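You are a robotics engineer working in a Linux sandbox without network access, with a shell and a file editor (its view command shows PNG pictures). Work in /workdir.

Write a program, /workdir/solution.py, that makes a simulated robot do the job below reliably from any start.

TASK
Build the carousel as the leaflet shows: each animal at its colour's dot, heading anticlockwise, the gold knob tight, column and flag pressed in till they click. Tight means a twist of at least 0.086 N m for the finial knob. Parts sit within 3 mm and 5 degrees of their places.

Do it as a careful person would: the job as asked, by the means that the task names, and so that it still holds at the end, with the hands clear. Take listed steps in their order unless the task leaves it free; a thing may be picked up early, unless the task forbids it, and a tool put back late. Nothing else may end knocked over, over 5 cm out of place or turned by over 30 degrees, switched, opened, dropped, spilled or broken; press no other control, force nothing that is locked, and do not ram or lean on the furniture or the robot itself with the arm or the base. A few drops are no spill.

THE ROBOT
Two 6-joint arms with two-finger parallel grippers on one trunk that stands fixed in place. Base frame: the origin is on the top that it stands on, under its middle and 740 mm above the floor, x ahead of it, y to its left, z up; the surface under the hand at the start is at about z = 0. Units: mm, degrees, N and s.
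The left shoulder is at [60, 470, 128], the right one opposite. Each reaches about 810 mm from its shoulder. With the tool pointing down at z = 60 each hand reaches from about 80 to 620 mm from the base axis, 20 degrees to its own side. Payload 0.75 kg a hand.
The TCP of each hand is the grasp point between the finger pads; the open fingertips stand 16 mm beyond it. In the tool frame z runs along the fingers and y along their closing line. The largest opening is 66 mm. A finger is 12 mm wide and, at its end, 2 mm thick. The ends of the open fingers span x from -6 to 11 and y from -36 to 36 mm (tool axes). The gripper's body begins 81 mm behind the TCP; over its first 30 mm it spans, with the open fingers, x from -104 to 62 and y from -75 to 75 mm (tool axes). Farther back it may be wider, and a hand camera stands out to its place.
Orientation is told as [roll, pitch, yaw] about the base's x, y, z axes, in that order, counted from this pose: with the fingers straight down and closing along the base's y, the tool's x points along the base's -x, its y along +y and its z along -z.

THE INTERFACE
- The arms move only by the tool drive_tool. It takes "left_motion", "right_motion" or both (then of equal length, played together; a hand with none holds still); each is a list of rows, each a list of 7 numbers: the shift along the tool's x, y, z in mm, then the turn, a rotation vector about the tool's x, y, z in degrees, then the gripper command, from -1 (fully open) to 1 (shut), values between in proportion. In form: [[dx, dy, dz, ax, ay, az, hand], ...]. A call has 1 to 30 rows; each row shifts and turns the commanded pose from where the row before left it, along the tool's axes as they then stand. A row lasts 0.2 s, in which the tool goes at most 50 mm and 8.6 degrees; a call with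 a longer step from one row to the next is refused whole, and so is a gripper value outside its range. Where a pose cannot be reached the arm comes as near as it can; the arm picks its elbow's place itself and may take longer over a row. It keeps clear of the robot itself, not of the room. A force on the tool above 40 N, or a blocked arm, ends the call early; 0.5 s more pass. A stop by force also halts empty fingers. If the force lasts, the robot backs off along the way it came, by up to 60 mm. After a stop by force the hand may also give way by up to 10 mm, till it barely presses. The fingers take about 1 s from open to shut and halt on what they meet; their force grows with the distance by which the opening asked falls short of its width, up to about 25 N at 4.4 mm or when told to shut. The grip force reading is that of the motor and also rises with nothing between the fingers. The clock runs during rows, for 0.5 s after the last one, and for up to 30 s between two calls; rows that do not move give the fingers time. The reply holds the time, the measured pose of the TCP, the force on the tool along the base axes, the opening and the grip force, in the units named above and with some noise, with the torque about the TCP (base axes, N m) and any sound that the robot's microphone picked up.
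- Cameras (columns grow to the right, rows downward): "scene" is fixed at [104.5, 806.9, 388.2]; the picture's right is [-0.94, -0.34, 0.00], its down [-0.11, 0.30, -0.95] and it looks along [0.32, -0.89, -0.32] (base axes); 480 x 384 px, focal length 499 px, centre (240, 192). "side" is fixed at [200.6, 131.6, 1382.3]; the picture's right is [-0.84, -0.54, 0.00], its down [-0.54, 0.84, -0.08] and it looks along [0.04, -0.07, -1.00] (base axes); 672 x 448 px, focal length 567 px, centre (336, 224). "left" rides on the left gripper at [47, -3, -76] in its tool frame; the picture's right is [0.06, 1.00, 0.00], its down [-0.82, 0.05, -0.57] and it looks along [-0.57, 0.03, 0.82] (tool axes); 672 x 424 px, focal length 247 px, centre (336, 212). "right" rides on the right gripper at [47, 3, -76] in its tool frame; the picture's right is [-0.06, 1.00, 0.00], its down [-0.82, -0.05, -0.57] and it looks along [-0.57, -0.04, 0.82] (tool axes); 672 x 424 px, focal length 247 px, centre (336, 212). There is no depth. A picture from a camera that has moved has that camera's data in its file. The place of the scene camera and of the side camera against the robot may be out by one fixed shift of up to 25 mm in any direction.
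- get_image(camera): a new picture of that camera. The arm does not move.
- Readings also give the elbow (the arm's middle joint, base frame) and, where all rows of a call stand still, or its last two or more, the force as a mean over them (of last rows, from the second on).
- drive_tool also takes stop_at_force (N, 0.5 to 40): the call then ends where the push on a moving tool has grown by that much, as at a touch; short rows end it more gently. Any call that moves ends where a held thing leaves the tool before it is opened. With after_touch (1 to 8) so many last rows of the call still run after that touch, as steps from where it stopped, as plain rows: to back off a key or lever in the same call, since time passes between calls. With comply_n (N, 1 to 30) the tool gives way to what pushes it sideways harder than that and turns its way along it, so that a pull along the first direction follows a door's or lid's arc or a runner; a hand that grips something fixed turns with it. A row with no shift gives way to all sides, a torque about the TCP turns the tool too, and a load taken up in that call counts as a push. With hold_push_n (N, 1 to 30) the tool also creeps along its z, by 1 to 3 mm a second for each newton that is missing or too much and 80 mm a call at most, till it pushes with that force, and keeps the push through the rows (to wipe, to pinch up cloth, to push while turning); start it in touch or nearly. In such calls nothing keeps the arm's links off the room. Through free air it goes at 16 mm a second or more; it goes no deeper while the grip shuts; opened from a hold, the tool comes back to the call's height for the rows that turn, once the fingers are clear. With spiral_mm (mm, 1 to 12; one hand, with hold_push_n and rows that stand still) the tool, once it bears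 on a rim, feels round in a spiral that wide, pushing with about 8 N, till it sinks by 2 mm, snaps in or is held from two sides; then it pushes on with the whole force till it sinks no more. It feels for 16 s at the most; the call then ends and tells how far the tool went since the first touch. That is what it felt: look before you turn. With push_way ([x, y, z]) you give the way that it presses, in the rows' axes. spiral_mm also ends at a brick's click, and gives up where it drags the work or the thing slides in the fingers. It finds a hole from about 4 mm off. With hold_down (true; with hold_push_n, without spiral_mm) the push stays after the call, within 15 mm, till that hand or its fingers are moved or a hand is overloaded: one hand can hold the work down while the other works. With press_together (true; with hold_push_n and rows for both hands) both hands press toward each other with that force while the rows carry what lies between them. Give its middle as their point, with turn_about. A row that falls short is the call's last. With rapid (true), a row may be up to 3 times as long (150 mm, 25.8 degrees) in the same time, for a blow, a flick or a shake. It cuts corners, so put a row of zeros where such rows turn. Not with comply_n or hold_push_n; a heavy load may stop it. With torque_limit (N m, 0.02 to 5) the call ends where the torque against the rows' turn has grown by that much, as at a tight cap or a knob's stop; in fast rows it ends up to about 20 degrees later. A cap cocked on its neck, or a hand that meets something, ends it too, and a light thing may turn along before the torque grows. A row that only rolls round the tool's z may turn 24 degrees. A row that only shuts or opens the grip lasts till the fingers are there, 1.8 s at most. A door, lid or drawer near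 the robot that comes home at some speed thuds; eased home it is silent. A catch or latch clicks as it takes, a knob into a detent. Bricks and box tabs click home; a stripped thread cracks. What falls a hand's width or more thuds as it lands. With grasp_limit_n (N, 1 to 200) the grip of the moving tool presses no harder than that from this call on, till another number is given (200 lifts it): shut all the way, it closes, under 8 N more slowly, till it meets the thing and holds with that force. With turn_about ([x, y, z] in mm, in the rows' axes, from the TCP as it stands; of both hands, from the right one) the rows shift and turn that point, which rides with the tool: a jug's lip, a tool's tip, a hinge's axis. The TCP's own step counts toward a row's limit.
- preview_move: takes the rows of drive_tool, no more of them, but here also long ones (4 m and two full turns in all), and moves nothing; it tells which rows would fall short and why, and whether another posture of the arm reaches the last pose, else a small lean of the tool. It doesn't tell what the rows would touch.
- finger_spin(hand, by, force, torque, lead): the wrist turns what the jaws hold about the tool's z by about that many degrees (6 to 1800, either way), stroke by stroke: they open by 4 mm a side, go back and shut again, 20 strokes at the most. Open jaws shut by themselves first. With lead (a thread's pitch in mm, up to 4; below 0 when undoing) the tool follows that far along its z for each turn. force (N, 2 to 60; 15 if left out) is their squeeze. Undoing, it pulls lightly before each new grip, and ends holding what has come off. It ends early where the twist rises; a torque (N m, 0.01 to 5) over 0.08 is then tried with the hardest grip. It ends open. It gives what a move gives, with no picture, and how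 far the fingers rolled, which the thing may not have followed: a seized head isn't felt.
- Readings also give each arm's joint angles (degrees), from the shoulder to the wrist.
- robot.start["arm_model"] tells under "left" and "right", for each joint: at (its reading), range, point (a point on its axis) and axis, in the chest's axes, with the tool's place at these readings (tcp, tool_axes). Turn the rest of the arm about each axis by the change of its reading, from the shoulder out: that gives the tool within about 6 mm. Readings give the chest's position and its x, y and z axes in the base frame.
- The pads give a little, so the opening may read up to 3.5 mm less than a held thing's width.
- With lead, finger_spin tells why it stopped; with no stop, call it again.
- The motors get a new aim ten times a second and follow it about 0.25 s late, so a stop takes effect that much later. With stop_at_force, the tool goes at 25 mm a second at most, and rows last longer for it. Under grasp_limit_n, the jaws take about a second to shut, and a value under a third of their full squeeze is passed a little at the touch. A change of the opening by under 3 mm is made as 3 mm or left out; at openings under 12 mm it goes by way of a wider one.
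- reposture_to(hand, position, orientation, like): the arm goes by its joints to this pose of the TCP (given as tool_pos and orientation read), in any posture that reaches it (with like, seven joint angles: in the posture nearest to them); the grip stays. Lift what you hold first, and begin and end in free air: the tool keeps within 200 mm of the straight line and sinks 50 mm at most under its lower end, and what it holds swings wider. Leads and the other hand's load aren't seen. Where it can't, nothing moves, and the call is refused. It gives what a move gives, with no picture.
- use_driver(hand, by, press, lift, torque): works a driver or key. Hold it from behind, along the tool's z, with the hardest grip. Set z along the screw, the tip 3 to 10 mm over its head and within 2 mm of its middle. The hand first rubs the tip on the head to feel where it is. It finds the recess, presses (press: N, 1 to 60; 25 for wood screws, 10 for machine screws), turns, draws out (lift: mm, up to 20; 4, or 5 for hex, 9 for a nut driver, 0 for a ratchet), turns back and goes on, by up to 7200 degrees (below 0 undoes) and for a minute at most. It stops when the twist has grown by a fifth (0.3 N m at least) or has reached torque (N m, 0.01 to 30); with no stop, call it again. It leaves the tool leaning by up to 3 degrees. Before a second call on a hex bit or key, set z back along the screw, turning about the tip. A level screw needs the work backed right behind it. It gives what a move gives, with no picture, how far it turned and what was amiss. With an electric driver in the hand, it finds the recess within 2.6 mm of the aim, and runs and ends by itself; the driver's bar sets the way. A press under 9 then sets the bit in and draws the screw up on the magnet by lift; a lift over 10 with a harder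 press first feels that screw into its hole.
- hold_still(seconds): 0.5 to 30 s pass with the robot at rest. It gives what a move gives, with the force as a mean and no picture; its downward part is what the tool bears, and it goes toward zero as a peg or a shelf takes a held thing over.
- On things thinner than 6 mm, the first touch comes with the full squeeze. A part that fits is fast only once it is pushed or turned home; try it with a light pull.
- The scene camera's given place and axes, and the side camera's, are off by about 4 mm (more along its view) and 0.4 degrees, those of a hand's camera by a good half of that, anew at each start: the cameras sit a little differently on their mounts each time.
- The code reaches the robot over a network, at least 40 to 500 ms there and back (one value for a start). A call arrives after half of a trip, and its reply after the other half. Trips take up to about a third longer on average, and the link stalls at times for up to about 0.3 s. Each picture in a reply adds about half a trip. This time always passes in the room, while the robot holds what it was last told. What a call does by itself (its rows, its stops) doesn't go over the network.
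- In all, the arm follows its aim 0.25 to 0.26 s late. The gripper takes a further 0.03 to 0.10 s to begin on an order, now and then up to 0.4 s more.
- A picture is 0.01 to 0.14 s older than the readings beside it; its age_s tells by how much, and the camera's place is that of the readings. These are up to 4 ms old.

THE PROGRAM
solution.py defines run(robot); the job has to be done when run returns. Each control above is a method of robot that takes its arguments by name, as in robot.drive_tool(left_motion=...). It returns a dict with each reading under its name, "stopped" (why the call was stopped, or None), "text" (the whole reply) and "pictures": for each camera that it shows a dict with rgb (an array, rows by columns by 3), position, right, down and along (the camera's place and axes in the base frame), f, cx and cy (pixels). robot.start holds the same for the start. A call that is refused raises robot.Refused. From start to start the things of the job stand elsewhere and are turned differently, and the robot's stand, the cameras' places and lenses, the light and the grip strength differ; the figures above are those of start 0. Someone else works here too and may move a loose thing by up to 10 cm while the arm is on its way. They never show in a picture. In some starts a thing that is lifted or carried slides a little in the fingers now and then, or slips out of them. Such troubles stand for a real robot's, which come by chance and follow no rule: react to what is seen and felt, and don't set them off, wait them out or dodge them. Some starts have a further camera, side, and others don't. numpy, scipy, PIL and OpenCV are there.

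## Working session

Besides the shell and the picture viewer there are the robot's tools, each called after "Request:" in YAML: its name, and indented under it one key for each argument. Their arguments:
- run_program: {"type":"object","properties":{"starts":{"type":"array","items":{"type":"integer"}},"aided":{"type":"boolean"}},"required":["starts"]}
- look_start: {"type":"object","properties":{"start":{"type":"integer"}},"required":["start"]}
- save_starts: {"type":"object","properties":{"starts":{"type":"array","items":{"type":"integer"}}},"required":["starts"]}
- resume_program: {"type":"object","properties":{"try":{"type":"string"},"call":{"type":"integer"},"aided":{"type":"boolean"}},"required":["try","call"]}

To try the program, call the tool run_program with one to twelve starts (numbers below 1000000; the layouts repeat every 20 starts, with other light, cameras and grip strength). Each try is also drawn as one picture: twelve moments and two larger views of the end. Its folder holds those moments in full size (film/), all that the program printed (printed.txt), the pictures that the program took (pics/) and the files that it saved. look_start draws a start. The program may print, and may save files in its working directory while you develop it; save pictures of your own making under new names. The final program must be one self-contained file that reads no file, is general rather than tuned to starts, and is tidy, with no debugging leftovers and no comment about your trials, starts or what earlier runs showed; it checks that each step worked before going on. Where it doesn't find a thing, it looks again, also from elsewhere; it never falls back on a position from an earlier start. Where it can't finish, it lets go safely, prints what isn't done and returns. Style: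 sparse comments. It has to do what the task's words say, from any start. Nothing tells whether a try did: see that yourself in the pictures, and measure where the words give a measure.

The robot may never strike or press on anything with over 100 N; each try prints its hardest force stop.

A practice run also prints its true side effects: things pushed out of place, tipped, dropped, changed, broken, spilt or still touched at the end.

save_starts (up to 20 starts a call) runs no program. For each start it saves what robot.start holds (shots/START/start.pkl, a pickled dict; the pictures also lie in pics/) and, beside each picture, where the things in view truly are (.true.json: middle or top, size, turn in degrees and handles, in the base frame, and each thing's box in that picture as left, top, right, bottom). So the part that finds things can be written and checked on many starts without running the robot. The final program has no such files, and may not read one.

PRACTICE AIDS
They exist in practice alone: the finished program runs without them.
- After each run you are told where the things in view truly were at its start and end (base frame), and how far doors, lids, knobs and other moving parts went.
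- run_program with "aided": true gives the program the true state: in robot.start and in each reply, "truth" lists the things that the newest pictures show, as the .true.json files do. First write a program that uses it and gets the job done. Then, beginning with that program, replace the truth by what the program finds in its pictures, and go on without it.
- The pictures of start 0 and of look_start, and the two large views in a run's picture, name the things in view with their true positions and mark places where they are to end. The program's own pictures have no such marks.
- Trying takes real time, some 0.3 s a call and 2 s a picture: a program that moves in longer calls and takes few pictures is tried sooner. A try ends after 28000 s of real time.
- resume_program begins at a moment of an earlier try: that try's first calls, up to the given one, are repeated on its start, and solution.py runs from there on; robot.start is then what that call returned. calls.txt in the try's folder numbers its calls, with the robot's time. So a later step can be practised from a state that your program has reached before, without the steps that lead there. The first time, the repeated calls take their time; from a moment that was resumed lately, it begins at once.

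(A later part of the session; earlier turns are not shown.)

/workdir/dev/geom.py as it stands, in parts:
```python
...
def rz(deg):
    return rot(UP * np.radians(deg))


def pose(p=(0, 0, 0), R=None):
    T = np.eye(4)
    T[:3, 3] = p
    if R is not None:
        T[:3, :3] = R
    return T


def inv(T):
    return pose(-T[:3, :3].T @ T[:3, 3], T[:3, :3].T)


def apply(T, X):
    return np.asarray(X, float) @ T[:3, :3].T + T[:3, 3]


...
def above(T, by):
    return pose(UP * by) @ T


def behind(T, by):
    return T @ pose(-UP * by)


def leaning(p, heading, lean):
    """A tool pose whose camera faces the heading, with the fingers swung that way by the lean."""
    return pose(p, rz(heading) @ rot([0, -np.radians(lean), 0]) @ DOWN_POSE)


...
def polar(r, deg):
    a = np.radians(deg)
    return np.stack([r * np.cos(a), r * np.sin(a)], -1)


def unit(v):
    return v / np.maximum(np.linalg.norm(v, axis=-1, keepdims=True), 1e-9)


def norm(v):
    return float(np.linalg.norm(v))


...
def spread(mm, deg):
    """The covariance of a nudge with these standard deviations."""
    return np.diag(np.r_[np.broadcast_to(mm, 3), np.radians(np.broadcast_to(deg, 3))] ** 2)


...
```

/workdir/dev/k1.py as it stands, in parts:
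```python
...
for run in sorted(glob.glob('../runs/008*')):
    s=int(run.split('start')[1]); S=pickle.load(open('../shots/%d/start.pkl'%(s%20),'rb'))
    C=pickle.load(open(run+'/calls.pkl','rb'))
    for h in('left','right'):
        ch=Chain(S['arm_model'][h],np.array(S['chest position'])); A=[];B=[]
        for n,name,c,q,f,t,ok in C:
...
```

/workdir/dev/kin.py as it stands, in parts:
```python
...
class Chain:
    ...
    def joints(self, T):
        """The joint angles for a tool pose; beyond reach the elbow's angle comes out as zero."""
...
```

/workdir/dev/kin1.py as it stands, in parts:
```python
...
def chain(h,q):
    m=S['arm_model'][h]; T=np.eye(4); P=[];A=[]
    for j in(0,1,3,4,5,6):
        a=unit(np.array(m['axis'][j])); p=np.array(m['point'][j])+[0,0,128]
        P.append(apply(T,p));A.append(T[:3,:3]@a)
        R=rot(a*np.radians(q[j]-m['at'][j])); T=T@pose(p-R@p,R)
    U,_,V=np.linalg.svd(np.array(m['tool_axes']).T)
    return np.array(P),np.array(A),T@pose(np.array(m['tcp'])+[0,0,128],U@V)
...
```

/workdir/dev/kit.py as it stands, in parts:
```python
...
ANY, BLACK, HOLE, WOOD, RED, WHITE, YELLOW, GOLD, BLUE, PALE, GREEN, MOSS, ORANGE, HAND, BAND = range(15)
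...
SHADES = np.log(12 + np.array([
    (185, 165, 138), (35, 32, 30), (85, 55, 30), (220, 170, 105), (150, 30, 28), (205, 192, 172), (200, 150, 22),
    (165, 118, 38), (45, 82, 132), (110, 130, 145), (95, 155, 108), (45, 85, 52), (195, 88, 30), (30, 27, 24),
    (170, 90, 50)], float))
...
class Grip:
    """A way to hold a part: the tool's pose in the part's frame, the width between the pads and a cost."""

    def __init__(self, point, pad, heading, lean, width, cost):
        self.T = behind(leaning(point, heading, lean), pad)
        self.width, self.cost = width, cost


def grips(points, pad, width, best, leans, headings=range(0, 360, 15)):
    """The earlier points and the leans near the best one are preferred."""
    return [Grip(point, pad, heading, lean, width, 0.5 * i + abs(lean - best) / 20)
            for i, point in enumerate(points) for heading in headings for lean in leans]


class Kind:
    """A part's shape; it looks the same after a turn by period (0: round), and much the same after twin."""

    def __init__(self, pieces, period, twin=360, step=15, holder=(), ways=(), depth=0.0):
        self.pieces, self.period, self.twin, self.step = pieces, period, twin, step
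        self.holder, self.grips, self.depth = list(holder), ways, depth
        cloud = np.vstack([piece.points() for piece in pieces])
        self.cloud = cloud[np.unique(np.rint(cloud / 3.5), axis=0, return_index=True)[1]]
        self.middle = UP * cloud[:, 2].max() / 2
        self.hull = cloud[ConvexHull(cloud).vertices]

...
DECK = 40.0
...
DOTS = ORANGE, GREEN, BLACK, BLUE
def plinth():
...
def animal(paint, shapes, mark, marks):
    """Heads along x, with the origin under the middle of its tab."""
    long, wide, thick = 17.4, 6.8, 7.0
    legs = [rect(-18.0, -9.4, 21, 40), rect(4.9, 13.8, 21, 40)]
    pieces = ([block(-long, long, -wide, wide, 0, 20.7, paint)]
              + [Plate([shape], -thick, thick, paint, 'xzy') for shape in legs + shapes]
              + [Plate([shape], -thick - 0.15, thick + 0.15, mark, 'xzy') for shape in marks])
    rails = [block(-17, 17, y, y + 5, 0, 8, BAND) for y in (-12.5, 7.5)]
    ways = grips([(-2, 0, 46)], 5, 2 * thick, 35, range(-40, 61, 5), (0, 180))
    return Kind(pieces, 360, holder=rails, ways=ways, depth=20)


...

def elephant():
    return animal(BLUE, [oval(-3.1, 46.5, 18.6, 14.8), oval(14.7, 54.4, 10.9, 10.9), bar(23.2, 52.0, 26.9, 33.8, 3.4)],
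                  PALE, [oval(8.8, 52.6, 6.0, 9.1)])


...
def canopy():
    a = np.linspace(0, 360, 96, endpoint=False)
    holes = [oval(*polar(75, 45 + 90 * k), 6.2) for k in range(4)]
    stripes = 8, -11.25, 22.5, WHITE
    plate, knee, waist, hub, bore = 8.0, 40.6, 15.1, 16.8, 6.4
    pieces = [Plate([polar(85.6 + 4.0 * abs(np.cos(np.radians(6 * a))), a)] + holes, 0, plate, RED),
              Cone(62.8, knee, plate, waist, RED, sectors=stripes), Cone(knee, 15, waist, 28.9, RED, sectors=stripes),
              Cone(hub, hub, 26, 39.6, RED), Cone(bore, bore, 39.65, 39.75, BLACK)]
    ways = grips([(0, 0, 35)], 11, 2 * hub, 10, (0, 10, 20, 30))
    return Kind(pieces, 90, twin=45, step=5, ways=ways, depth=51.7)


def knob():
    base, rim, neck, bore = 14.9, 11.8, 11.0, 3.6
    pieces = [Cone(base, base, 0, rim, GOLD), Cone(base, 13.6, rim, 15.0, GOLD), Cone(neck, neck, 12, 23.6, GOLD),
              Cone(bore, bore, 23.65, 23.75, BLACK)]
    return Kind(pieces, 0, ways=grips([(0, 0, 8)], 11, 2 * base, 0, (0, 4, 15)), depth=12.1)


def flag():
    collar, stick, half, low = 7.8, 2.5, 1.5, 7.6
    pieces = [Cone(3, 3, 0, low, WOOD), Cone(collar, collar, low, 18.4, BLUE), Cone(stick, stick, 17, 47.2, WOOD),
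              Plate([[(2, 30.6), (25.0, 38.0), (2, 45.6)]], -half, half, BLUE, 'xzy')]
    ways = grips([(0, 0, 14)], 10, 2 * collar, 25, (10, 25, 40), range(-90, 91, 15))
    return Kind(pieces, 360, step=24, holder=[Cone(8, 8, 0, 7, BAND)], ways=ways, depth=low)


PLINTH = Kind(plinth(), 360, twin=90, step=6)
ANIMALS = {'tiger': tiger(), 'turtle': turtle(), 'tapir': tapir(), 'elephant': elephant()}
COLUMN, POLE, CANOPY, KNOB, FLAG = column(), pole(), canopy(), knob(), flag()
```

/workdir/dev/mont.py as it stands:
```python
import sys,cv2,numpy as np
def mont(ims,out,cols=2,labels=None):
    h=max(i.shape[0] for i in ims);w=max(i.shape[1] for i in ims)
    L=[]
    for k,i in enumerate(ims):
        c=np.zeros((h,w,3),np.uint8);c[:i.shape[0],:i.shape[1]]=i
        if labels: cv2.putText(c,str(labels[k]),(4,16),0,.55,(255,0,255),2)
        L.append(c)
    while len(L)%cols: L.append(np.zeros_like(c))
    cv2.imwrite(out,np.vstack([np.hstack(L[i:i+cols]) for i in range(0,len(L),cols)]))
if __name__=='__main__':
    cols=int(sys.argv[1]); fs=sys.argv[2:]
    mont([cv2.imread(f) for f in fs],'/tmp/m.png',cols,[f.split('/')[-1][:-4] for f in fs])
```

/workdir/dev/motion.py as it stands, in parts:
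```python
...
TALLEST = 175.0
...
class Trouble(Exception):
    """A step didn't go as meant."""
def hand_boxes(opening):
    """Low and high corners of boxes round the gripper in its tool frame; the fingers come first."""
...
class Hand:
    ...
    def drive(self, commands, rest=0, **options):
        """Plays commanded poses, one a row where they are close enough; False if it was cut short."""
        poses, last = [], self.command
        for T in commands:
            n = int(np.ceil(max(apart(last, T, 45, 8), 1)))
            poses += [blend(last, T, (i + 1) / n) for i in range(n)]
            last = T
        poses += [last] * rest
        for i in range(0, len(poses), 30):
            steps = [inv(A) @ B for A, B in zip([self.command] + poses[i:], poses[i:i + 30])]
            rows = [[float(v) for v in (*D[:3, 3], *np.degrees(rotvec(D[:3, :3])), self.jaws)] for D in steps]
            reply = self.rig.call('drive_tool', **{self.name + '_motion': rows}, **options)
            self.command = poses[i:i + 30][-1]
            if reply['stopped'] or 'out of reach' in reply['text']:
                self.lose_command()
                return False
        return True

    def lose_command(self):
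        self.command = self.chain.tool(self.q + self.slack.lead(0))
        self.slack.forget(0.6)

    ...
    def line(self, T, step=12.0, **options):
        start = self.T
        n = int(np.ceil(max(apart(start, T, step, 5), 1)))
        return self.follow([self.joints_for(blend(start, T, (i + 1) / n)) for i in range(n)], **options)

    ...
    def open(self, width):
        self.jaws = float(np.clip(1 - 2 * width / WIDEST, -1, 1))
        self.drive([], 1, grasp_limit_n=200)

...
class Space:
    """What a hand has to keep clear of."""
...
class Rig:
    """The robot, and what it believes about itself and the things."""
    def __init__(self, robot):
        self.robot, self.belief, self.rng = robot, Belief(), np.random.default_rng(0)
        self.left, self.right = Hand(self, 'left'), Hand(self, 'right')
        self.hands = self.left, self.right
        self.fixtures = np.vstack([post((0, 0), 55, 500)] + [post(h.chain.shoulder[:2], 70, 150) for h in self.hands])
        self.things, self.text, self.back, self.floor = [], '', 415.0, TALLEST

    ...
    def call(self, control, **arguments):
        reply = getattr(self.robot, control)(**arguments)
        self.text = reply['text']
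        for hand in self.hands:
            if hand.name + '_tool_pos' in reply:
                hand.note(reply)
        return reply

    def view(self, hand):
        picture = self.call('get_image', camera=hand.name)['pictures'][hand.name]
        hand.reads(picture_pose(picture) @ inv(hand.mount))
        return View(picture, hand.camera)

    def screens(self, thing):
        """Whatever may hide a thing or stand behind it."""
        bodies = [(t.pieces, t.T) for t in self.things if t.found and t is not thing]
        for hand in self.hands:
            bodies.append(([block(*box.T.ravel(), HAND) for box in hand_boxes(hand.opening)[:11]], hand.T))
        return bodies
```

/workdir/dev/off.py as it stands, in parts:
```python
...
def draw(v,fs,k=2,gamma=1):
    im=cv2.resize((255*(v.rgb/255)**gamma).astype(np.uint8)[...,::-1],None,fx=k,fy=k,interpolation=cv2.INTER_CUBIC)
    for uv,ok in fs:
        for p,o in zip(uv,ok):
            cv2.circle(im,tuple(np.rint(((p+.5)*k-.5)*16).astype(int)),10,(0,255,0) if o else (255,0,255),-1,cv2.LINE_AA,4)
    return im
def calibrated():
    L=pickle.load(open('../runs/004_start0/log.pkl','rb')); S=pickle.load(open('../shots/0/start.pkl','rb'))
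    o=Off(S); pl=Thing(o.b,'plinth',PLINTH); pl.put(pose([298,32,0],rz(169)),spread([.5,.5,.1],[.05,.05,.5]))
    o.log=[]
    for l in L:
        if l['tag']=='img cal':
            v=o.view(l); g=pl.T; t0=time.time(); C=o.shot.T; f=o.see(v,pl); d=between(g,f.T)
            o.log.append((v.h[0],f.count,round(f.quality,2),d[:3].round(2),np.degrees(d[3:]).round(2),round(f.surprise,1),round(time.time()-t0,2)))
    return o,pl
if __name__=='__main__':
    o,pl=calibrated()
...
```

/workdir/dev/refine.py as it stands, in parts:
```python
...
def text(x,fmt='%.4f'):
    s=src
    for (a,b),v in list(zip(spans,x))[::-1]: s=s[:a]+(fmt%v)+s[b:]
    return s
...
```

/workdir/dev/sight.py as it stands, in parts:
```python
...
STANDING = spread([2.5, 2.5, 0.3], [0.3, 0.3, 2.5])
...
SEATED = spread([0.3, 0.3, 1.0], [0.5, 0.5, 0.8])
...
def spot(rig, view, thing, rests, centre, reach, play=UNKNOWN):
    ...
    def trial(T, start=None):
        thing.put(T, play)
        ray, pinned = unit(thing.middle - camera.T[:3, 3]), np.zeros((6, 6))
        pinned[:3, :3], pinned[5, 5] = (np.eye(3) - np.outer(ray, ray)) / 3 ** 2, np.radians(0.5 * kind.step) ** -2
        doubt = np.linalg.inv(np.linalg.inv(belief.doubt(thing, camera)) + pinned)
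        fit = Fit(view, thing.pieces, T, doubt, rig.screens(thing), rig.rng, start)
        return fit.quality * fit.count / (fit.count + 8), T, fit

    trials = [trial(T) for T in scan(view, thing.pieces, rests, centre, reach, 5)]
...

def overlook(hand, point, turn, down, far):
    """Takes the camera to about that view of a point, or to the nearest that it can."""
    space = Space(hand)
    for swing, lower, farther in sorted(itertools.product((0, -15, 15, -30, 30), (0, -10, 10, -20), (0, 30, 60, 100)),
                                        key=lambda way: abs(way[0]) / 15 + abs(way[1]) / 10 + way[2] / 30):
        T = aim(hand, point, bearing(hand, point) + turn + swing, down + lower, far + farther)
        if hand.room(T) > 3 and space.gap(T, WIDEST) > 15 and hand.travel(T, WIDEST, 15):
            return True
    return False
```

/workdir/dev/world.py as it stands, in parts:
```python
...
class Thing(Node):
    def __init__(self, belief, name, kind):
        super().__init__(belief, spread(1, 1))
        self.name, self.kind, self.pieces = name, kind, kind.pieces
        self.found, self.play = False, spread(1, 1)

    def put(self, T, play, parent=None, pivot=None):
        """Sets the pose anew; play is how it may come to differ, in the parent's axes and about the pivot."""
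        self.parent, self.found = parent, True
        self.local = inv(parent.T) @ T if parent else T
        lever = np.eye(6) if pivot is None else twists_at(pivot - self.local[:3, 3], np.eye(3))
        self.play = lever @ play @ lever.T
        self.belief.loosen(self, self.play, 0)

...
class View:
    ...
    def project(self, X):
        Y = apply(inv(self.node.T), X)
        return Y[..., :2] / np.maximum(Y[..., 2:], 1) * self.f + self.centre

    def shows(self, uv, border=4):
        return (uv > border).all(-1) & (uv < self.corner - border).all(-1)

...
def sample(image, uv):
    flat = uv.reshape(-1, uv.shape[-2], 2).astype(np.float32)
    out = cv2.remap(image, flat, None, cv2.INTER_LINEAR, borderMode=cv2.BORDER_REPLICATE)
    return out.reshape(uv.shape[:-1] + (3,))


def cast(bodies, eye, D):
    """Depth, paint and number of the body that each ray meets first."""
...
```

```bash
cd /workdir/dev; python3 - <<'E'
s=open('kit.py').read()
s=s.replace('''    """A way to hold a part: the tool's pose in the part's frame, the width between the pads and a cost."""

    def __init__(self, point, pad, heading, lean, width, cost):
        self.T = behind(leaning(point, heading, lean), pad)
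        self.width, self.cost = width, cost


def grips(points, pad, width, best, leans, headings=range(0, 360, 15)):
    """The earlier points and the leans near the best one are preferred."""
    return [Grip(point, pad, heading, lean, width, 0.5 * i + abs(lean - best) / 20)
            for i, point in enumerate(points) for heading in headings for lean in leans]
''','''    """A way to hold a part: the tool's pose in the part's frame; final if the part can be mounted so."""

    def __init__(self, T, width, cost, final):
        self.T, self.width, self.cost, self.final = T, width, cost, final


def grips(points, pad, width, best, leans, headings=range(0, 360, 15), final=True):
    """The earlier points and the leans near the best one are preferred."""
    return [Grip(behind(leaning(point, heading, lean), pad), width, 0.5 * i + abs(lean - best) / 20, final)
            for i, point in enumerate(points) for heading in headings for lean in leans]
''')
s=s.replace('''    return Kind(pieces, 0, ways=grips([(0, 0, 8)], 11, 2 * base, 0, (0, 4, 15)), depth=12.1)''',
'''    ways = (grips([(0, 0, 8)], 11, 2 * base, -20, (0, 3, 6))
            + grips([(0, 0, 9)], 10, 2 * base, 15, (15, 30), final=False))
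    return Kind(pieces, 0, ways=ways, depth=12.1, rise=10)''')
s=s.replace("ways=(), depth=0.0):","ways=(), depth=0.0, rise=25.0):").replace("self.holder, self.grips, self.depth = list(holder), ways, depth","self.holder, self.grips, self.depth, self.rise = list(holder), ways, depth, rise")
s=s.replace("ways=ways, depth=51.7)","ways=ways, depth=51.7, rise=12)").replace("ways=ways, depth=low)","ways=ways, depth=low, rise=15)")
open('kit.py','w').write(s)

s=open('world.py').read()
s=s.replace('''    def __init__(self, belief, name, kind):
        super().__init__(belief, spread(1, 1))
        self.name, self.kind, self.pieces = name, kind, kind.pieces
        self.found, self.play = False, spread(1, 1)
''','''    def __init__(self, belief, name, kind):
        super().__init__(belief, spread(1, 1))
        self.name, self.kind, self.pieces = name, kind, kind.pieces + kind.holder
        self.found, self.play = False, spread(1, 1)
''')
open('world.py','w').write(s)

s=open('motion.py').read()
s=s.replace('''        reply = getattr(self.robot, control)(**arguments)
        self.text = reply['text']
''','''        try:
            reply = getattr(self.robot, control)(**arguments)
        except self.robot.Refused as refusal:
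            raise Trouble(f'{control} was refused: {refusal}')
        self.text = reply['text']
        self.clicks += sum('click' in line for line in self.text.splitlines() if line.startswith('heard'))
''')
s=s.replace("self.things, self.text, self.back, self.floor = [], '', 415.0, TALLEST","self.things, self.text, self.clicks = [], '', 0\n        self.back, self.floor = 415.0, TALLEST")
s=s.replace('''            if reply['stopped'] or 'out of reach' in reply['text']:
                self.lose_command()
                return False
        return True
''','''            cut = reply['stopped'] or 'out of reach' in reply['text']
            if cut:
                self.lose_command()
            self.check_load()
            if cut:
                return False
        return True

    def check_load(self):
        if self.held and ('left the tool' in self.rig.text or self.opening < 3):
            part, self.held = self.held, None
            part.put(part.T, part.play)
            part.found = False
            raise Trouble(f'the {part.name} slipped out')
''')
open('motion.py','w').write(s)

s=open('sight.py').read()
s=s.replace('''        return fit.quality * fit.count / (fit.count + 8), T, fit
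''','''        taken = any(norm(apply(fit.T, kind.middle) - t.middle) < 14 for t in rig.things if t.found and t is not thing)
        return fit.quality * fit.count / (fit.count + 8) * (not taken), T, fit
''')
s=s.replace('''def overlook(hand, point, turn, down, far):''','''def overlook(hand, point, turn, down, far, high=14):''').replace("down + lower, far + farther)","down + lower, far + farther, high)")
s+='''

def orient(rig, view, plinth):
    """Turns the plinth's estimate by the quarter turns that the dots' colours call for."""
    spots = apply(plinth.T, [[[*polar(76, 90 * k + side), DECK] for side in (0, -20, 20)] for k in range(4)])
    uv, eye = view.project(spots), view.node.T[:3, 3]
    depth = cast(rig.screens(plinth), eye, unit(spots - eye).reshape(-1, 3))[0].reshape(4, 3)
    shown = (view.shows(uv) & (depth > np.linalg.norm(spots - eye, axis=-1))).all(1)
    shades = sample(view.soft, uv)
    steps, due = shades[:, 0] - shades[:, 1:].mean(1), SHADES[list(DOTS)] - SHADES[WOOD]
    rig.votes += [np.linalg.norm(steps - np.roll(due, k, 0), axis=1) @ shown for k in range(4)]
    turns = int(rig.votes.argmin())
    plinth.local, rig.votes = plinth.local @ pose(R=rz(90 * turns)), np.roll(rig.votes, -turns)
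'''
open('sight.py','w').write(s)
s=open('motion.py').read()
s=s.replace("self.things, self.text, self.clicks = [], '', 0","self.things, self.text, self.clicks, self.votes = [], '', 0, np.zeros(4)")
open('motion.py','w').write(s)
E
cat > plan.py <<'E'
from sight import *


# ---------------------------------------------------------------- planning

APPROACH = 45.0
SPREAD = 18.0


class Planner:
    """Chooses the hand and the grip that take a part from one pose to another."""

    def __init__(self, rig, part):
        self.rig, self.part, self.known = rig, part, {}
        self.spaces = {hand: Space(hand, [part], alone=True) for hand in rig.hands}

    def stations(self, T, rise):
        return [T, behind(T, APPROACH / 2), behind(T, APPROACH * min(1, rise / 40)), above(T, rise)]

    def posture(self, hand, T, rise):
        if hand.chain.room(hand.chain.joints(T)) < -8:
            return np.inf
        room = min(hand.room(X) for X in (T, above(T, rise)))
        q = np.degrees(hand.chain.joints(T))
        return max(0, 25 - room) / 15 + abs(q[3]) / 60 + abs(q[5]) / 120 if room > 0 else np.inf

    def crowding(self, hand, T, rise, width):
        stations = self.stations(T, rise)
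        gap = min(self.spaces[hand].gap(X, width + SPREAD * (X is not stations[-1])) for X in stations)
        return max(0, 12 - gap) ** 2 / 25 if gap > 1 and hand.room(stations[2]) > -4 else np.inf

    def cost(self, hand, grip, part_pose, rise, full):
        T = part_pose @ grip.T
        key = (hand.name, rise, full, grip.width, *np.rint(T[:3] * [50, 50, 50, 1]).ravel())
        if key not in self.known:
            self.known[key] = self.crowding(hand, T, rise, grip.width) if full else self.posture(hand, T, rise)
        return self.known[key]

    def move(self, start, goals, rise, final):
        """The cheapest (cost, hand, grip, goal); without a start, for the part as it is held."""
        part, options, best = self.part, [], (np.inf, None, None, None)
        for hand in self.rig.hands:
            if start is None:
                ways = [Grip(inv(part.local), hand.grip.width, 0, hand.grip.final)] if hand.held is part else []
            else:
                ways = part.kind.grips
            for grip in ways:
                taking = 0 if start is None else self.cost(hand, grip, start, 35, False)
                if taking < np.inf and (grip.final or not final):
                    options += [(grip.cost + taking + self.cost(hand, grip, goal, rise, False), hand, grip, goal)
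                                for goal in goals]
        for bound, hand, grip, goal in sorted(options, key=lambda option: option[0]):
            if bound >= best[0]:
                break
            cost = bound + (0 if start is None else self.cost(hand, grip, start, 35, True))
            if cost < best[0]:
                cost += self.cost(hand, grip, goal, rise, True)
            if cost < best[0]:
                best = cost, hand, grip, goal
        return best
E
cat > p1.py <<'E'
"offline feasibility on the 20 layouts"
from plan import *
import pickle,json,glob,time,sys
np.set_printoptions(suppress=True,linewidth=170,precision=1)
class Bot:
    def __init__(s,n): s.start=pickle.load(open('../shots/%d/start.pkl'%n,'rb'))
def layout(n):
    th={}
    for f in glob.glob('../shots/%d/pics/*.true.json'%n):
        for t in json.load(open(f))['things']: th[(t['name'],tuple(t['centre']))]=t
    return list(th.values())
def setup(n):
    rig=Rig(Bot(n)); rig.floor=4; K=dict(ANIMALS,plinth=PLINTH,column=COLUMN,pole=POLE,canopy=CANOPY,knob=KNOB,flag=FLAG)
    for t in layout(n):
        k=t['name'].split()[-1]
        if k in K:
            x=Thing(rig.belief,k,K[k]); x.put(pose([*t['centre'][:2],0 if k=='plinth' else 4],rz(t['yaw']))@pose([-9*(k=='flag')-3*(k in('elephant','turtle','tapir')),0,0]),STANDING); rig.things.append(x)
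    rig.back=max(400,max(apply(t.T,t.kind.hull)[:,0].max() for t in rig.things))+15
    return rig
def desc(T): z=T[:3,2]; return 'h%4.0f l%2.0f'%(np.degrees(np.arctan2(-T[1,0],-T[0,0])),np.degrees(np.arccos(-z[2])))
if __name__=='__main__':
  for n in map(int,sys.argv[1:]):
    rig=setup(n); N={t.name:t for t in rig.things}; pl=N['plinth']; out=[]
    spin=lambda T,s:[T@pose(R=rz(a)) for a in range(0,360,s)]
    far=lambda T:-norm((pl.T@T)[:3,3]-rig.left.chain.shoulder)
    jobs=[(N['column'],spin(pose([0,0,23]),90))]
    jobs+=sorted([(N[a],[pose(R=rz(90*k))@pose([55,0,20],rz(90))]) for k,a in enumerate(ANIMALS)],key=lambda j:far(j[1][0]))
    holes=sorted([pose([*polar(75,45+90*k),20]) for k in range(4)],key=far)
    jobs+=[(p,spin(h,15)) for p,h in zip(sorted([t for t in rig.things if t.name=='pole'],key=lambda t:t.T[1,3]),holes)]
    jobs+=[(N['canopy'],spin(pose([0,0,126]),90)),(N['knob'],spin(pose([0,0,165.6]),15)),(N['flag'],spin(pose([0,0,181.6]),15))]
    t0=time.time()
    for p,seats in jobs:
        c,h,g,goal=Planner(rig,p).move(p.T,[pl.T@s for s in seats],p.kind.depth+p.kind.rise,True)
        out.append('%s %s'%(p.name[:3],'%s%.1f %s'%(h.name[0],c,desc(goal@g.T)) if h else '-----'))
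        p.put(goal if h else pl.T@seats[0],SEATED)
    print(n,' | '.join(out),'%.0fs'%(time.time()-t0),flush=True)
E
export OMP_NUM_THREADS=1 OPENBLAS_NUM_THREADS=1; (python3 p1.py 0 1 2 3 4 5 6 7 8 9 > /tmp/a.txt 2>&1 &  python3 p1.py 10 11 12 13 14 15 16 17 18 19 > /tmp/b.txt 2>&1; wait); cat /tmp/a.txt /tmp/b.txt
```

```text
0 col r1.2 h  64 l25 | tur l7.7 h -11 l45 | tap l9.2 h-101 l45 | tig l13.3 h  79 l40 | ele ----- | pol l3.8 h-131 l35 | pol l1.7 h -56 l20 | pol l1.4 h -71 l20 | pol l1.5 h -56 l20 | can r1.7 h  64 l20 | kno r5.3 h  64 l 6 | fla r3.8 h  64 l25 6s
1 col r1.2 h  53 l25 | tig l6.9 h-112 l55 | ele ----- | tur ----- | tap l10.8 h-112 l45 | pol l3.5 h   8 l35 | pol l1.8 h -82 l20 | pol l1.4 h -52 l20 | pol l1.2 h -52 l20 | can r2.4 h  68 l20 | kno ----- | fla r3.9 h  68 l25 6s
2 col r1.3 h  47 l25 | tig l8.0 h-118 l50 | ele ----- | tur ----- | tap l10.7 h-118 l45 | pol l4.3 h   2 l35 | pol l1.8 h -88 l20 | pol l1.2 h -58 l20 | pol l1.2 h -58 l20 | can r2.4 h  62 l20 | kno ----- | fla r3.8 h  62 l25 5s
3 col r1.5 h  45 l25 | ele ----- | tap l10.6 h -15 l45 | tig l7.4 h -15 l55 | tur ----- | pol l4.2 h -30 l20 | pol l1.7 h -60 l20 | pol l1.5 h -45 l20 | pol l1.5 h -45 l20 | can r2.4 h  60 l20 | kno ----- | fla r3.7 h  60 l25 5s
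4 col l0.5 h -60 l25 | tap l8.0 h-165 l50 | ele ----- | tur ----- | tig l9.1 h  15 l45 | pol l2.2 h-135 l20 | pol l2.0 h -15 l20 | pol l1.5 h -45 l20 | pol l1.7 h -60 l20 | can r2.5 h  60 l20 | kno ----- | fla r3.5 h  75 l25 5s
5 col l1.2 h -90 l25 | ele l9.8 h -15 l40 | tig l9.1 h-105 l45 | tap l11.6 h-105 l45 | tur ----- | pol l2.7 h-150 l20 | pol l1.7 h -45 l20 | pol l1.4 h -60 l20 | pol l1.3 h -60 l20 | can r2.3 h  75 l20 | kno ----- | fla r3.7 h  75 l25 6s
6 col l1.3 h -92 l35 | ele ----- | tap l10.7 h -17 l45 | tig l8.3 h -17 l50 | tur ----- | pol l3.5 h  13 l35 | pol l1.7 h -62 l20 | pol l1.5 h -47 l20 | pol l1.5 h -62 l20 | can r2.0 h  58 l20 | kno ----- | fla r3.8 h  58 l25 5s
7 col l0.8 h -63 l25 | tur l6.7 h  12 l55 | tap l8.9 h -78 l50 | tig ----- | ele ----- | pol l2.4 h-138 l20 | pol l2.4 h -33 l20 | pol l1.4 h -48 l20 | pol l2.0 h -63 l20 | can r2.7 h  72 l30 | kno ----- | fla r4.3 h  72 l25 5s
8 col r1.0 h  56 l25 | tap l10.6 h  -4 l45 | ele ----- | tur l7.3 h -94 l60 | tig r8.4 h  -4 l45 | pol r4.4 h 116 l50 | pol l1.7 h -34 l20 | pol l1.4 h -49 l20 | pol l1.4 h -64 l20 | can r1.9 h  56 l20 | kno ----- | fla r3.8 h  56 l25 5s
9 col l1.1 h -39 l35 | ele ----- | tap l11.7 h -54 l40 | tig ----- | tur ----- | pol l2.8 h  -9 l20 | pol l2.2 h -99 l20 | pol l1.2 h -69 l20 | pol l1.2 h -54 l20 | can r2.0 h  66 l20 | kno ----- | fla r3.9 h  66 l25 5s
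10 col r2.1 h  60 l25 | ele ----- | tig l9.2 h-105 l45 | tap l11.2 h-105 l45 | tur ----- | pol r2.4 h  90 l35 | pol l1.9 h -45 l20 | pol l1.5 h -75 l20 | pol l1.0 h -75 l20 | can r0.7 h  75 l10 | kno r3.6 h  60 l 0 | fla r4.4 h  60 l25 5s
11 col l0.9 h -69 l25 | tig l11.6 h 171 l45 | tur ----- | ele ----- | tap l11.2 h 171 l45 | pol l2.5 h-159 l20 | pol l2.5 h -54 l20 | pol l1.6 h -69 l20 | pol l2.0 h -69 l20 | can r2.5 h  81 l20 | kno ----- | fla r3.8 h  81 l25 6s
12 col r1.4 h  58 l25 | tur l6.4 h  -2 l50 | tap l8.3 h -92 l50 | tig l13.6 h  88 l40 | ele ----- | pol l4.0 h -77 l20 | pol l1.9 h -47 l20 | pol l1.2 h -62 l20 | pol l1.4 h -62 l20 | can r1.6 h  58 l20 | kno r4.9 h  58 l 6 | fla r3.8 h  58 l25 6s
13 col r1.5 h  65 l25 | tur l7.7 h   5 l55 | tap l9.6 h -85 l45 | tig r8.6 h  95 l45 | ele ----- | pol r3.7 h 125 l50 | pol l2.6 h -55 l35 | pol l1.2 h -55 l20 | pol l1.4 h -70 l20 | can r0.6 h  50 l10 | kno r3.6 h  65 l 0 | fla r4.2 h  65 l25 5s
14 col l1.3 h -13 l35 | tap l9.4 h-118 l45 | tur l7.2 h -28 l60 | ele ----- | tig l10.1 h  62 l45 | pol l3.6 h   2 l35 | pol l1.8 h -88 l20 | pol l1.5 h -58 l20 | pol l1.4 h -58 l20 | can r2.7 h  62 l30 | kno ----- | fla r3.9 h  62 l25 5s
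15 col r1.1 h  80 l25 | ele l8.5 h  20 l45 | tig ----- | tap ----- | tur ----- | pol l2.5 h-115 l20 | pol l2.0 h -10 l20 | pol l1.0 h -55 l20 | pol l1.0 h -70 l20 | can r1.4 h  65 l10 | kno r4.7 h  65 l 6 | fla r3.8 h  65 l25 5s
16 col l0.7 h -59 l35 | tur l7.3 h  16 l55 | tap l8.8 h -74 l50 | tig l14.4 h 106 l40 | ele ----- | pol l3.2 h-104 l35 | pol l2.2 h -29 l20 | pol l1.2 h -59 l20 | pol l1.4 h -59 l20 | can r1.1 h  61 l10 | kno r4.4 h  61 l 6 | fla r3.7 h  61 l25 5s
17 col r1.8 h  59 l25 | ele ----- | tig ----- | tap l11.1 h -61 l40 | tur ----- | pol l3.1 h -91 l35 | pol l2.8 h -16 l35 | pol l1.2 h -46 l20 | pol l1.1 h -61 l20 | can r1.3 h  59 l10 | kno r4.9 h  59 l 6 | fla r4.0 h  59 l25 5s
18 col r1.4 h  43 l25 | tig l6.9 h-107 l55 | ele ----- | tur ----- | tap l10.8 h-107 l45 | pol l4.1 h -32 l20 | pol l1.7 h -77 l20 | pol l1.5 h -47 l20 | pol l1.2 h -62 l20 | can r1.7 h  58 l20 | kno ----- | fla r3.9 h  58 l25 5s
19 col l1.2 h -64 l35 | tig l13.1 h-169 l40 | tur ----- | ele ----- | tap l11.4 h-169 l45 | pol l2.6 h-124 l20 | pol l2.2 h -34 l20 | pol l1.2 h -49 l20 | pol l1.1 h -64 l20 | can r1.5 h  71 l20 | kno r4.8 h  71 l 6 | fla r3.8 h  71 l25 6s
```

```bash
cd /workdir/dev; export OMP_NUM_THREADS=1 OPENBLAS_NUM_THREADS=1; cat > d3.py <<'E'
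from off import *
class N: pass
L=pickle.load(open('../runs/007_start0/log.pkl','rb'))
c=[]
for l in L:
    if 'cam' not in l: continue
    h=list(l['rep']['pictures'])[0]; o='left' if h=='right' else 'right'
    n=N(); n.T=l['cam']; v=View(l['rep']['pictures'][h],n); T,op=l['tools'][o]
    P=apply(T,[[0,0,0],[0,0,-110],[0,70,-85],[0,-70,-85]]); d=apply(inv(T),n.T[:3,3])
    if v.shows(v.project(P),10).all() and (apply(inv(n.T),P)[:,2]>40).all() and norm(d)<330: c.append((l['n'],v,T,op,d))
print([(n,round(op),d.round()) for n,v,T,op,d in c])
ims=[];lab=[]
for n,v,T,op,d in c[:: max(1,len(c)//8)][:8]:
    im=draw(v,[],2,.45)
    for lo,hi in hand_boxes(op):
        C=np.array([[(lo,hi)[i][0],(lo,hi)[j][1],(lo,hi)[k][2]] for i in(0,1) for j in(0,1) for k in(0,1)]); uv=(v.project(apply(T,C))+.5)*2
        for a in range(8):
            for b in(1,2,4):
                if not a&b: cv2.line(im,tuple(uv[a].astype(int)),tuple(uv[a+b].astype(int)),(0,255,0),1)
    c0=np.clip(v.project(apply(T,[0,0,-60]))*2,[260,260],[1344-260,848-260]).astype(int)
    ims.append(im[c0[1]-260:c0[1]+260,c0[0]-260:c0[0]+260][::-1,::-1].copy()); lab.append('%d %d'%(n,op))
mont(ims,'/tmp/m.png',3,lab)
E
python3 d3.py
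```

```text
[(179, 13, array([ 101., -163.,   59.])), (183, 13, array([-58., -66., 119.])), (210, 13, array([  95., -163.,   51.])), (214, 13, array([ -24., -116.,   80.])), (216, 13, array([-44., -95.,  99.])), (218, 13, array([-64., -66., 112.])), (245, 9, array([-31., -91., 112.])), (247, 9, array([-48., -64., 124.])), (271, 29, array([-33.,  80., 145.])), (273, 29, array([ -6., 104., 138.])), (275, 29, array([ 14., 123., 114.])), (280, 29, array([130., 157.,  73.])), (337, 15, array([-72.,  79., 102.])), (339, 15, array([-51., 106.,  87.])), (371, 0, array([-103.,  101.,  167.])), (373, 0, array([-68., 136., 167.])), (375, 0, array([-33., 159., 144.])), (380, 0, array([ 93., 160., 102.]))]
```

View /tmp/m.png

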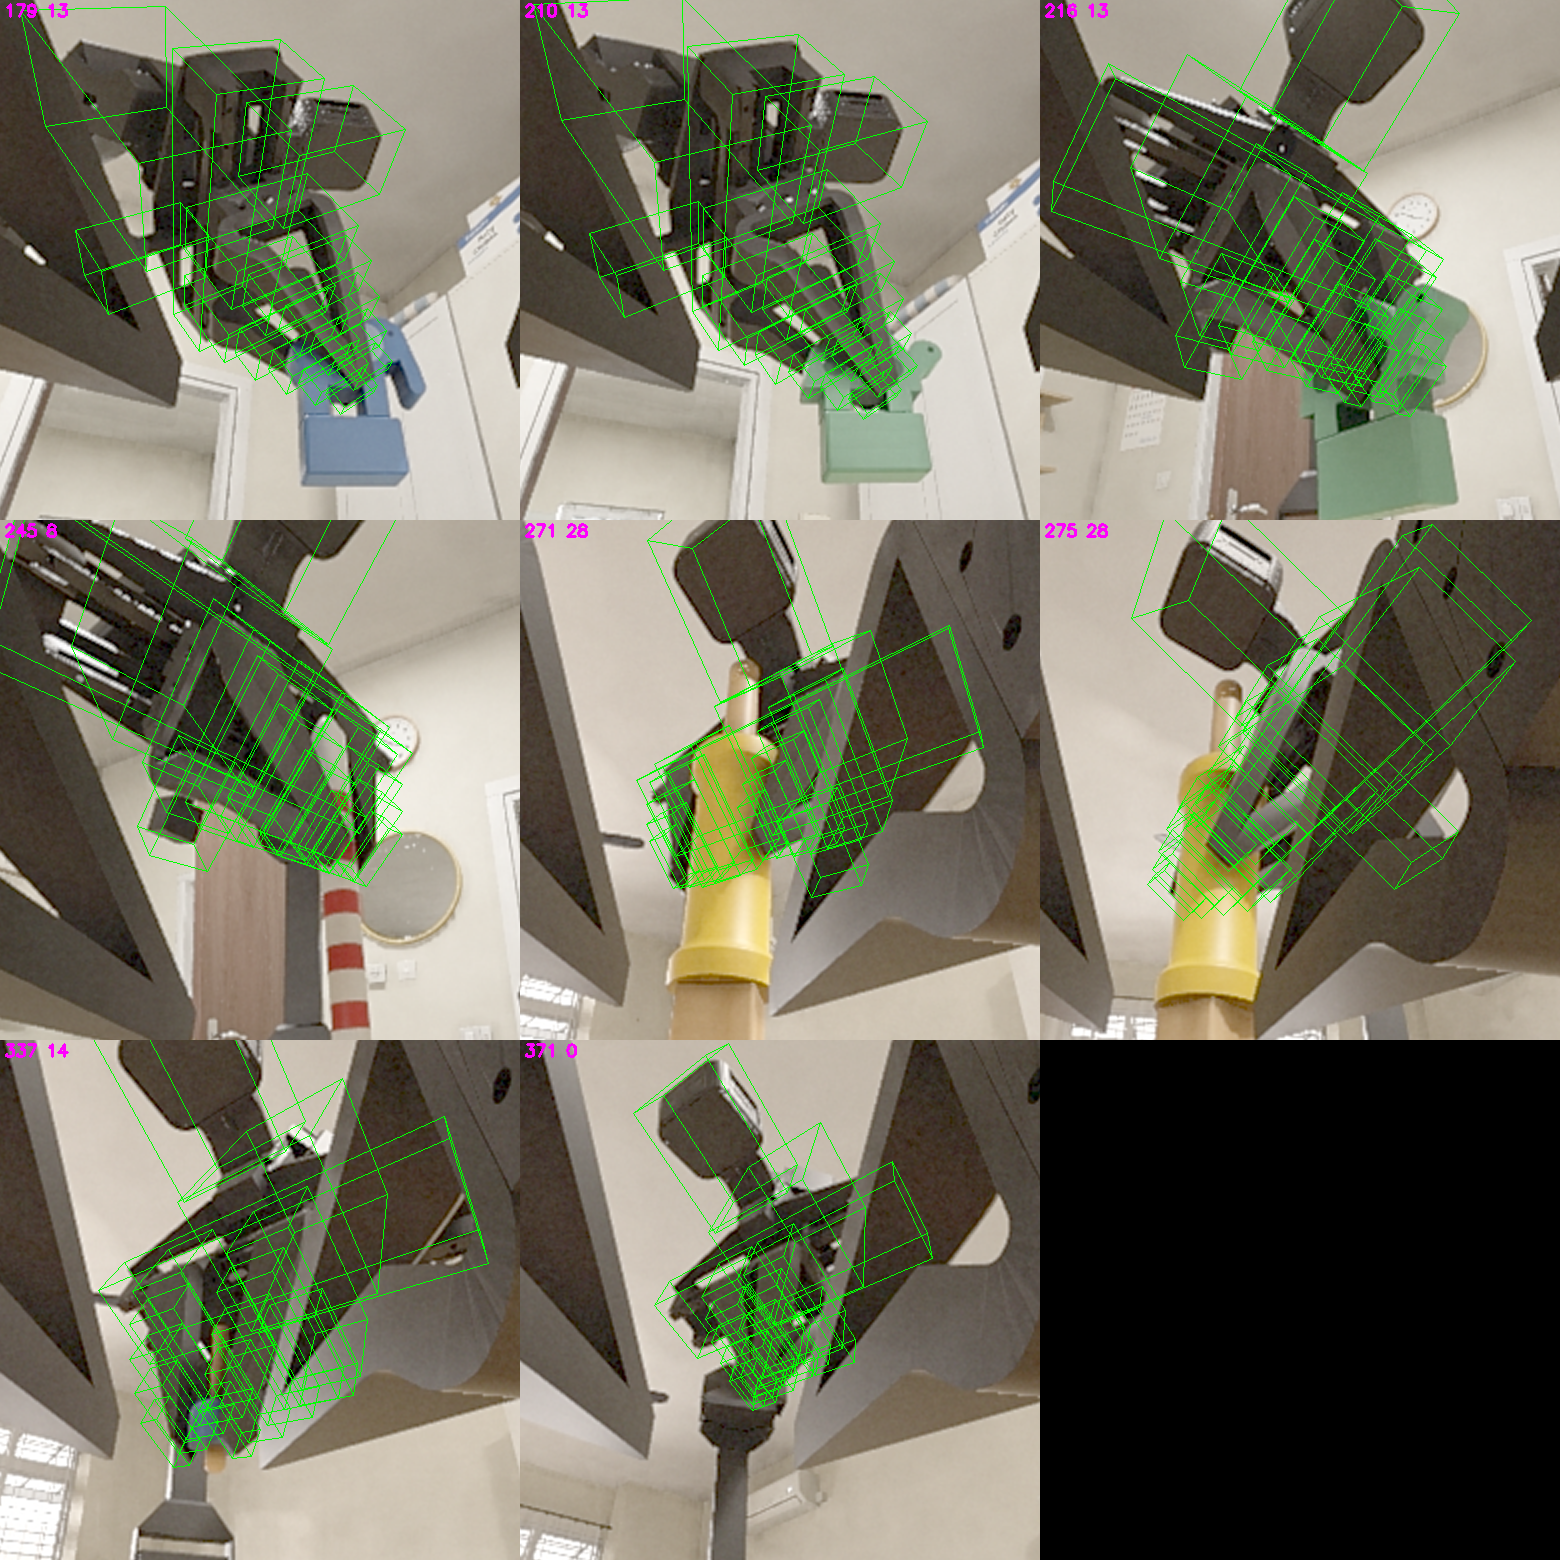

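```bash
cd /workdir/dev; export OMP_NUM_THREADS=1 OPENBLAS_NUM_THREADS=1; python3 - <<'E'
import pickle
S=pickle.load(open('../shots/0/start.pkl','rb')); print(S['arm_model']['left'])
s=open('kit.py').read()
s=s.replace('''    ways = grips([(-2, 0, 46)], 5, 2 * thick, 35, range(-40, 61, 5), (0, 180))
''','''    ways = [grip for heading, side in ((0, 1), (180, -1)) for lean in range(-40, 56, 5)
            for grip in grips([(-2 - 6 * side * np.sign(lean), 0, 47)], 8, 2 * thick, 30, [lean], [heading])]
''')
open('kit.py','w').write(s)
s=open('plan.py').read()
s=s.replace("SPREAD = 18.0","TAKING, LEAVING = 18.0, 8.0")
s=s.replace('''    def crowding(self, hand, T, rise, width):
        stations = self.stations(T, rise)
        gap = min(self.spaces[hand].gap(X, width + SPREAD * (X is not stations[-1])) for X in stations)
''','''    def crowding(self, hand, T, rise, width):
        stations = self.stations(T, rise)
        gap = min(self.spaces[hand].gap(X, width + (TAKING if rise == 35 else LEAVING) * (X is not stations[-1])) for X in stations)
''')
open('plan.py','w').write(s)
s=open('p1.py').read()
s=s.replace("""else '-----'))""","""else '-----'))
        if p.name in ANIMALS and not h:
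            P=Planner(rig,p)
            for hh in rig.hands:
                ok=lambda T,r:[('-' if g.T[0,0]>0 else '+')+str(round(np.degrees(np.arcsin(-g.T[2,0])))) for g in p.kind.grips if P.cost(hh,g,T,r,False)<1e9 and P.cost(hh,g,T,r,True)<1e9]
                more.append('      %s %s pick %s place %s'%(p.name,hh.name,' '.join(ok(p.T,35)),' '.join(ok(pl.T@seats[0],45))))""").replace("out=[]","out=[]; more=[]").replace("flush=True)","*['\\n'+m for m in more],flush=True)")
open('p1.py','w').write(s)
E
(python3 p1.py 0 1 2 3 4 5 6 7 8 9 > /tmp/a.txt 2>&1 &  python3 p1.py 10 11 12 13 14 15 16 17 18 19 > /tmp/b.txt 2>&1; wait); cat /tmp/a.txt /tmp/b.txt | sed 's/| pol.*//' | cut -c1-230
```

```text
{'at': [50.95, 12.03, 0.0, 74.79, 0.01, 93.91, 50.77], 'range': [[-175.0, 175.0], [-104.0, 70.0], [0.0, 0.0], [2.0, 178.0], [-175.0, 175.0], [-105.0, 126.0], [-175.0, 175.0]], 'point': [[60.0, 470.0, -48.0], [60.0, 470.0, 0.0], [60.0, 470.0, 0.0], [136.1, 376.2, 281.0], [261.9, 221.1, 292.1], [324.8, 143.6, 297.6], [323.9, 144.6, 192.9]], 'axis': [[0.0, 0.0, -1.0], [0.7766, 0.6299, 0.0], [0.0, 0.0, 0.0], [0.7766, 0.6299, 0.0], [-0.629, 0.7754, -0.0553], [0.7766, 0.6299, -0.0001], [0.0082, -0.0099, 0.9999]], 'slides': [False, False, False, False, False, False, False], 'tcp': [323.2, 145.5, 97.9], 'tool_axes': [[-1.0, 0.0024, 0.0074], [0.0024, 0.9999, 0.0099], [-0.0074, 0.0099, -0.9999]]}
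0 col r1.2 h  64 l25 | tur l5.0 h -11 l40 | tap l5.2 h-101 l45 | tig l5.6 h-101 l20 | ele l5.6 h -11 l25 
1 col r1.2 h  53 l25 | tig l5.7 h-112 l45 | ele l6.3 h -22 l30 | tur l5.3 h -22 l25 | tap l5.3 h-112 l30 
2 col r1.3 h  47 l25 | tig l5.7 h-118 l45 | ele l6.1 h -28 l30 | tur l5.0 h -28 l25 | tap l5.3 h-118 l30 
3 col r1.5 h  45 l25 | ele l5.5 h-105 l40 | tap l5.2 h -15 l30 | tig l6.0 h -15 l25 | tur l6.1 h-105 l20 
4 col l0.5 h -60 l25 | tap l5.7 h  15 l30 | ele l5.9 h -75 l25 | tur l5.5 h -75 l20 | tig l6.0 h  15 l40 
5 col l1.2 h -90 l25 | ele l6.1 h -15 l35 | tig l5.8 h-105 l45 | tap l5.5 h-105 l30 | tur l5.6 h -15 l30 
6 col l1.3 h -92 l35 | ele l5.6 h-107 l40 | tap l5.3 h -17 l30 | tig l6.0 h -17 l45 | tur l6.1 h-107 l20 
7 col l0.8 h -63 l25 | tur l5.5 h  12 l40 | tap l5.8 h -78 l25 | tig l6.0 h -78 l20 | ele l6.6 h  12 l30 
8 col r1.0 h  56 l25 | tap l5.0 h  -4 l30 | ele l5.4 h -94 l40 | tur l5.2 h -94 l35 | tig r5.1 h  -4 l45 
9 col l1.1 h -39 l35 | ele l7.1 h-144 l40 | tap l4.8 h -54 l20 | tig l5.3 h -54 l25 | tur l5.7 h  36 l30 
10 col r2.1 h  60 l25 | ele l6.5 h -15 l25 | tig l5.8 h-105 l40 | tap l4.5 h-105 l30 | tur l5.6 h -15 l30 
11 col l0.9 h -69 l25 | tig l6.3 h  -9 l20 | tur l5.9 h -99 l30 | ele l7.1 h -99 l20 | tap l6.0 h  -9 l35 
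12 col r1.4 h  58 l25 | tur l4.7 h  -2 l40 | tap l5.0 h -92 l40 | tig l5.3 h -92 l20 | ele l5.5 h  -2 l30 
13 col r1.5 h  65 l25 | tur l6.6 h   5 l45 | tap l5.2 h -85 l40 | tig l4.4 h -85 l20 | ele l6.0 h   5 l25 
14 col l1.3 h -13 l35 | tap l5.1 h-118 l45 | tur l5.1 h -28 l35 | ele l5.2 h -28 l25 | tig l5.8 h-118 l20 
15 col r1.1 h  80 l25 | ele l5.9 h  20 l40 | tig l5.4 h -70 l25 | tap l4.4 h -70 l20 | tur l5.6 h  20 l30 
16 col l0.7 h -59 l35 | tur l5.9 h  16 l45 | tap l5.3 h -74 l30 | tig l5.0 h -74 l20 | ele l5.8 h  16 l25 
17 col r1.8 h  59 l25 | ele ----- | tig l5.3 h -61 l25 | tap l4.0 h -61 l30 | tur l5.6 h  29 l30 
      elephant left pick +-40 +-35 +-30 +-25 +-20 +-15 +-10 +-5 +0 +5 +10 +15 +20 +25 +30 +35 +40 --40 --35 --30 --25 --20 --15 --10 --5 -0 -5 -10 -15 -20 -25 -30 -35 -40 -45 place  
      elephant right pick  place +20 +25 +30 +35 +40 +45 +50 +55 --40 --35 --30 --25 --20 --15
18 col r1.4 h  43 l25 | tig l5.7 h-107 l45 | ele l6.3 h -17 l30 | tur l5.3 h -17 l30 | tap l5.2 h-107 l30 
19 col l1.2 h -64 l35 | tig l5.9 h  11 l35 | tur l5.1 h -79 l25 | ele l5.8 h -79 l20 | tap l5.3 h-169 l30 
```

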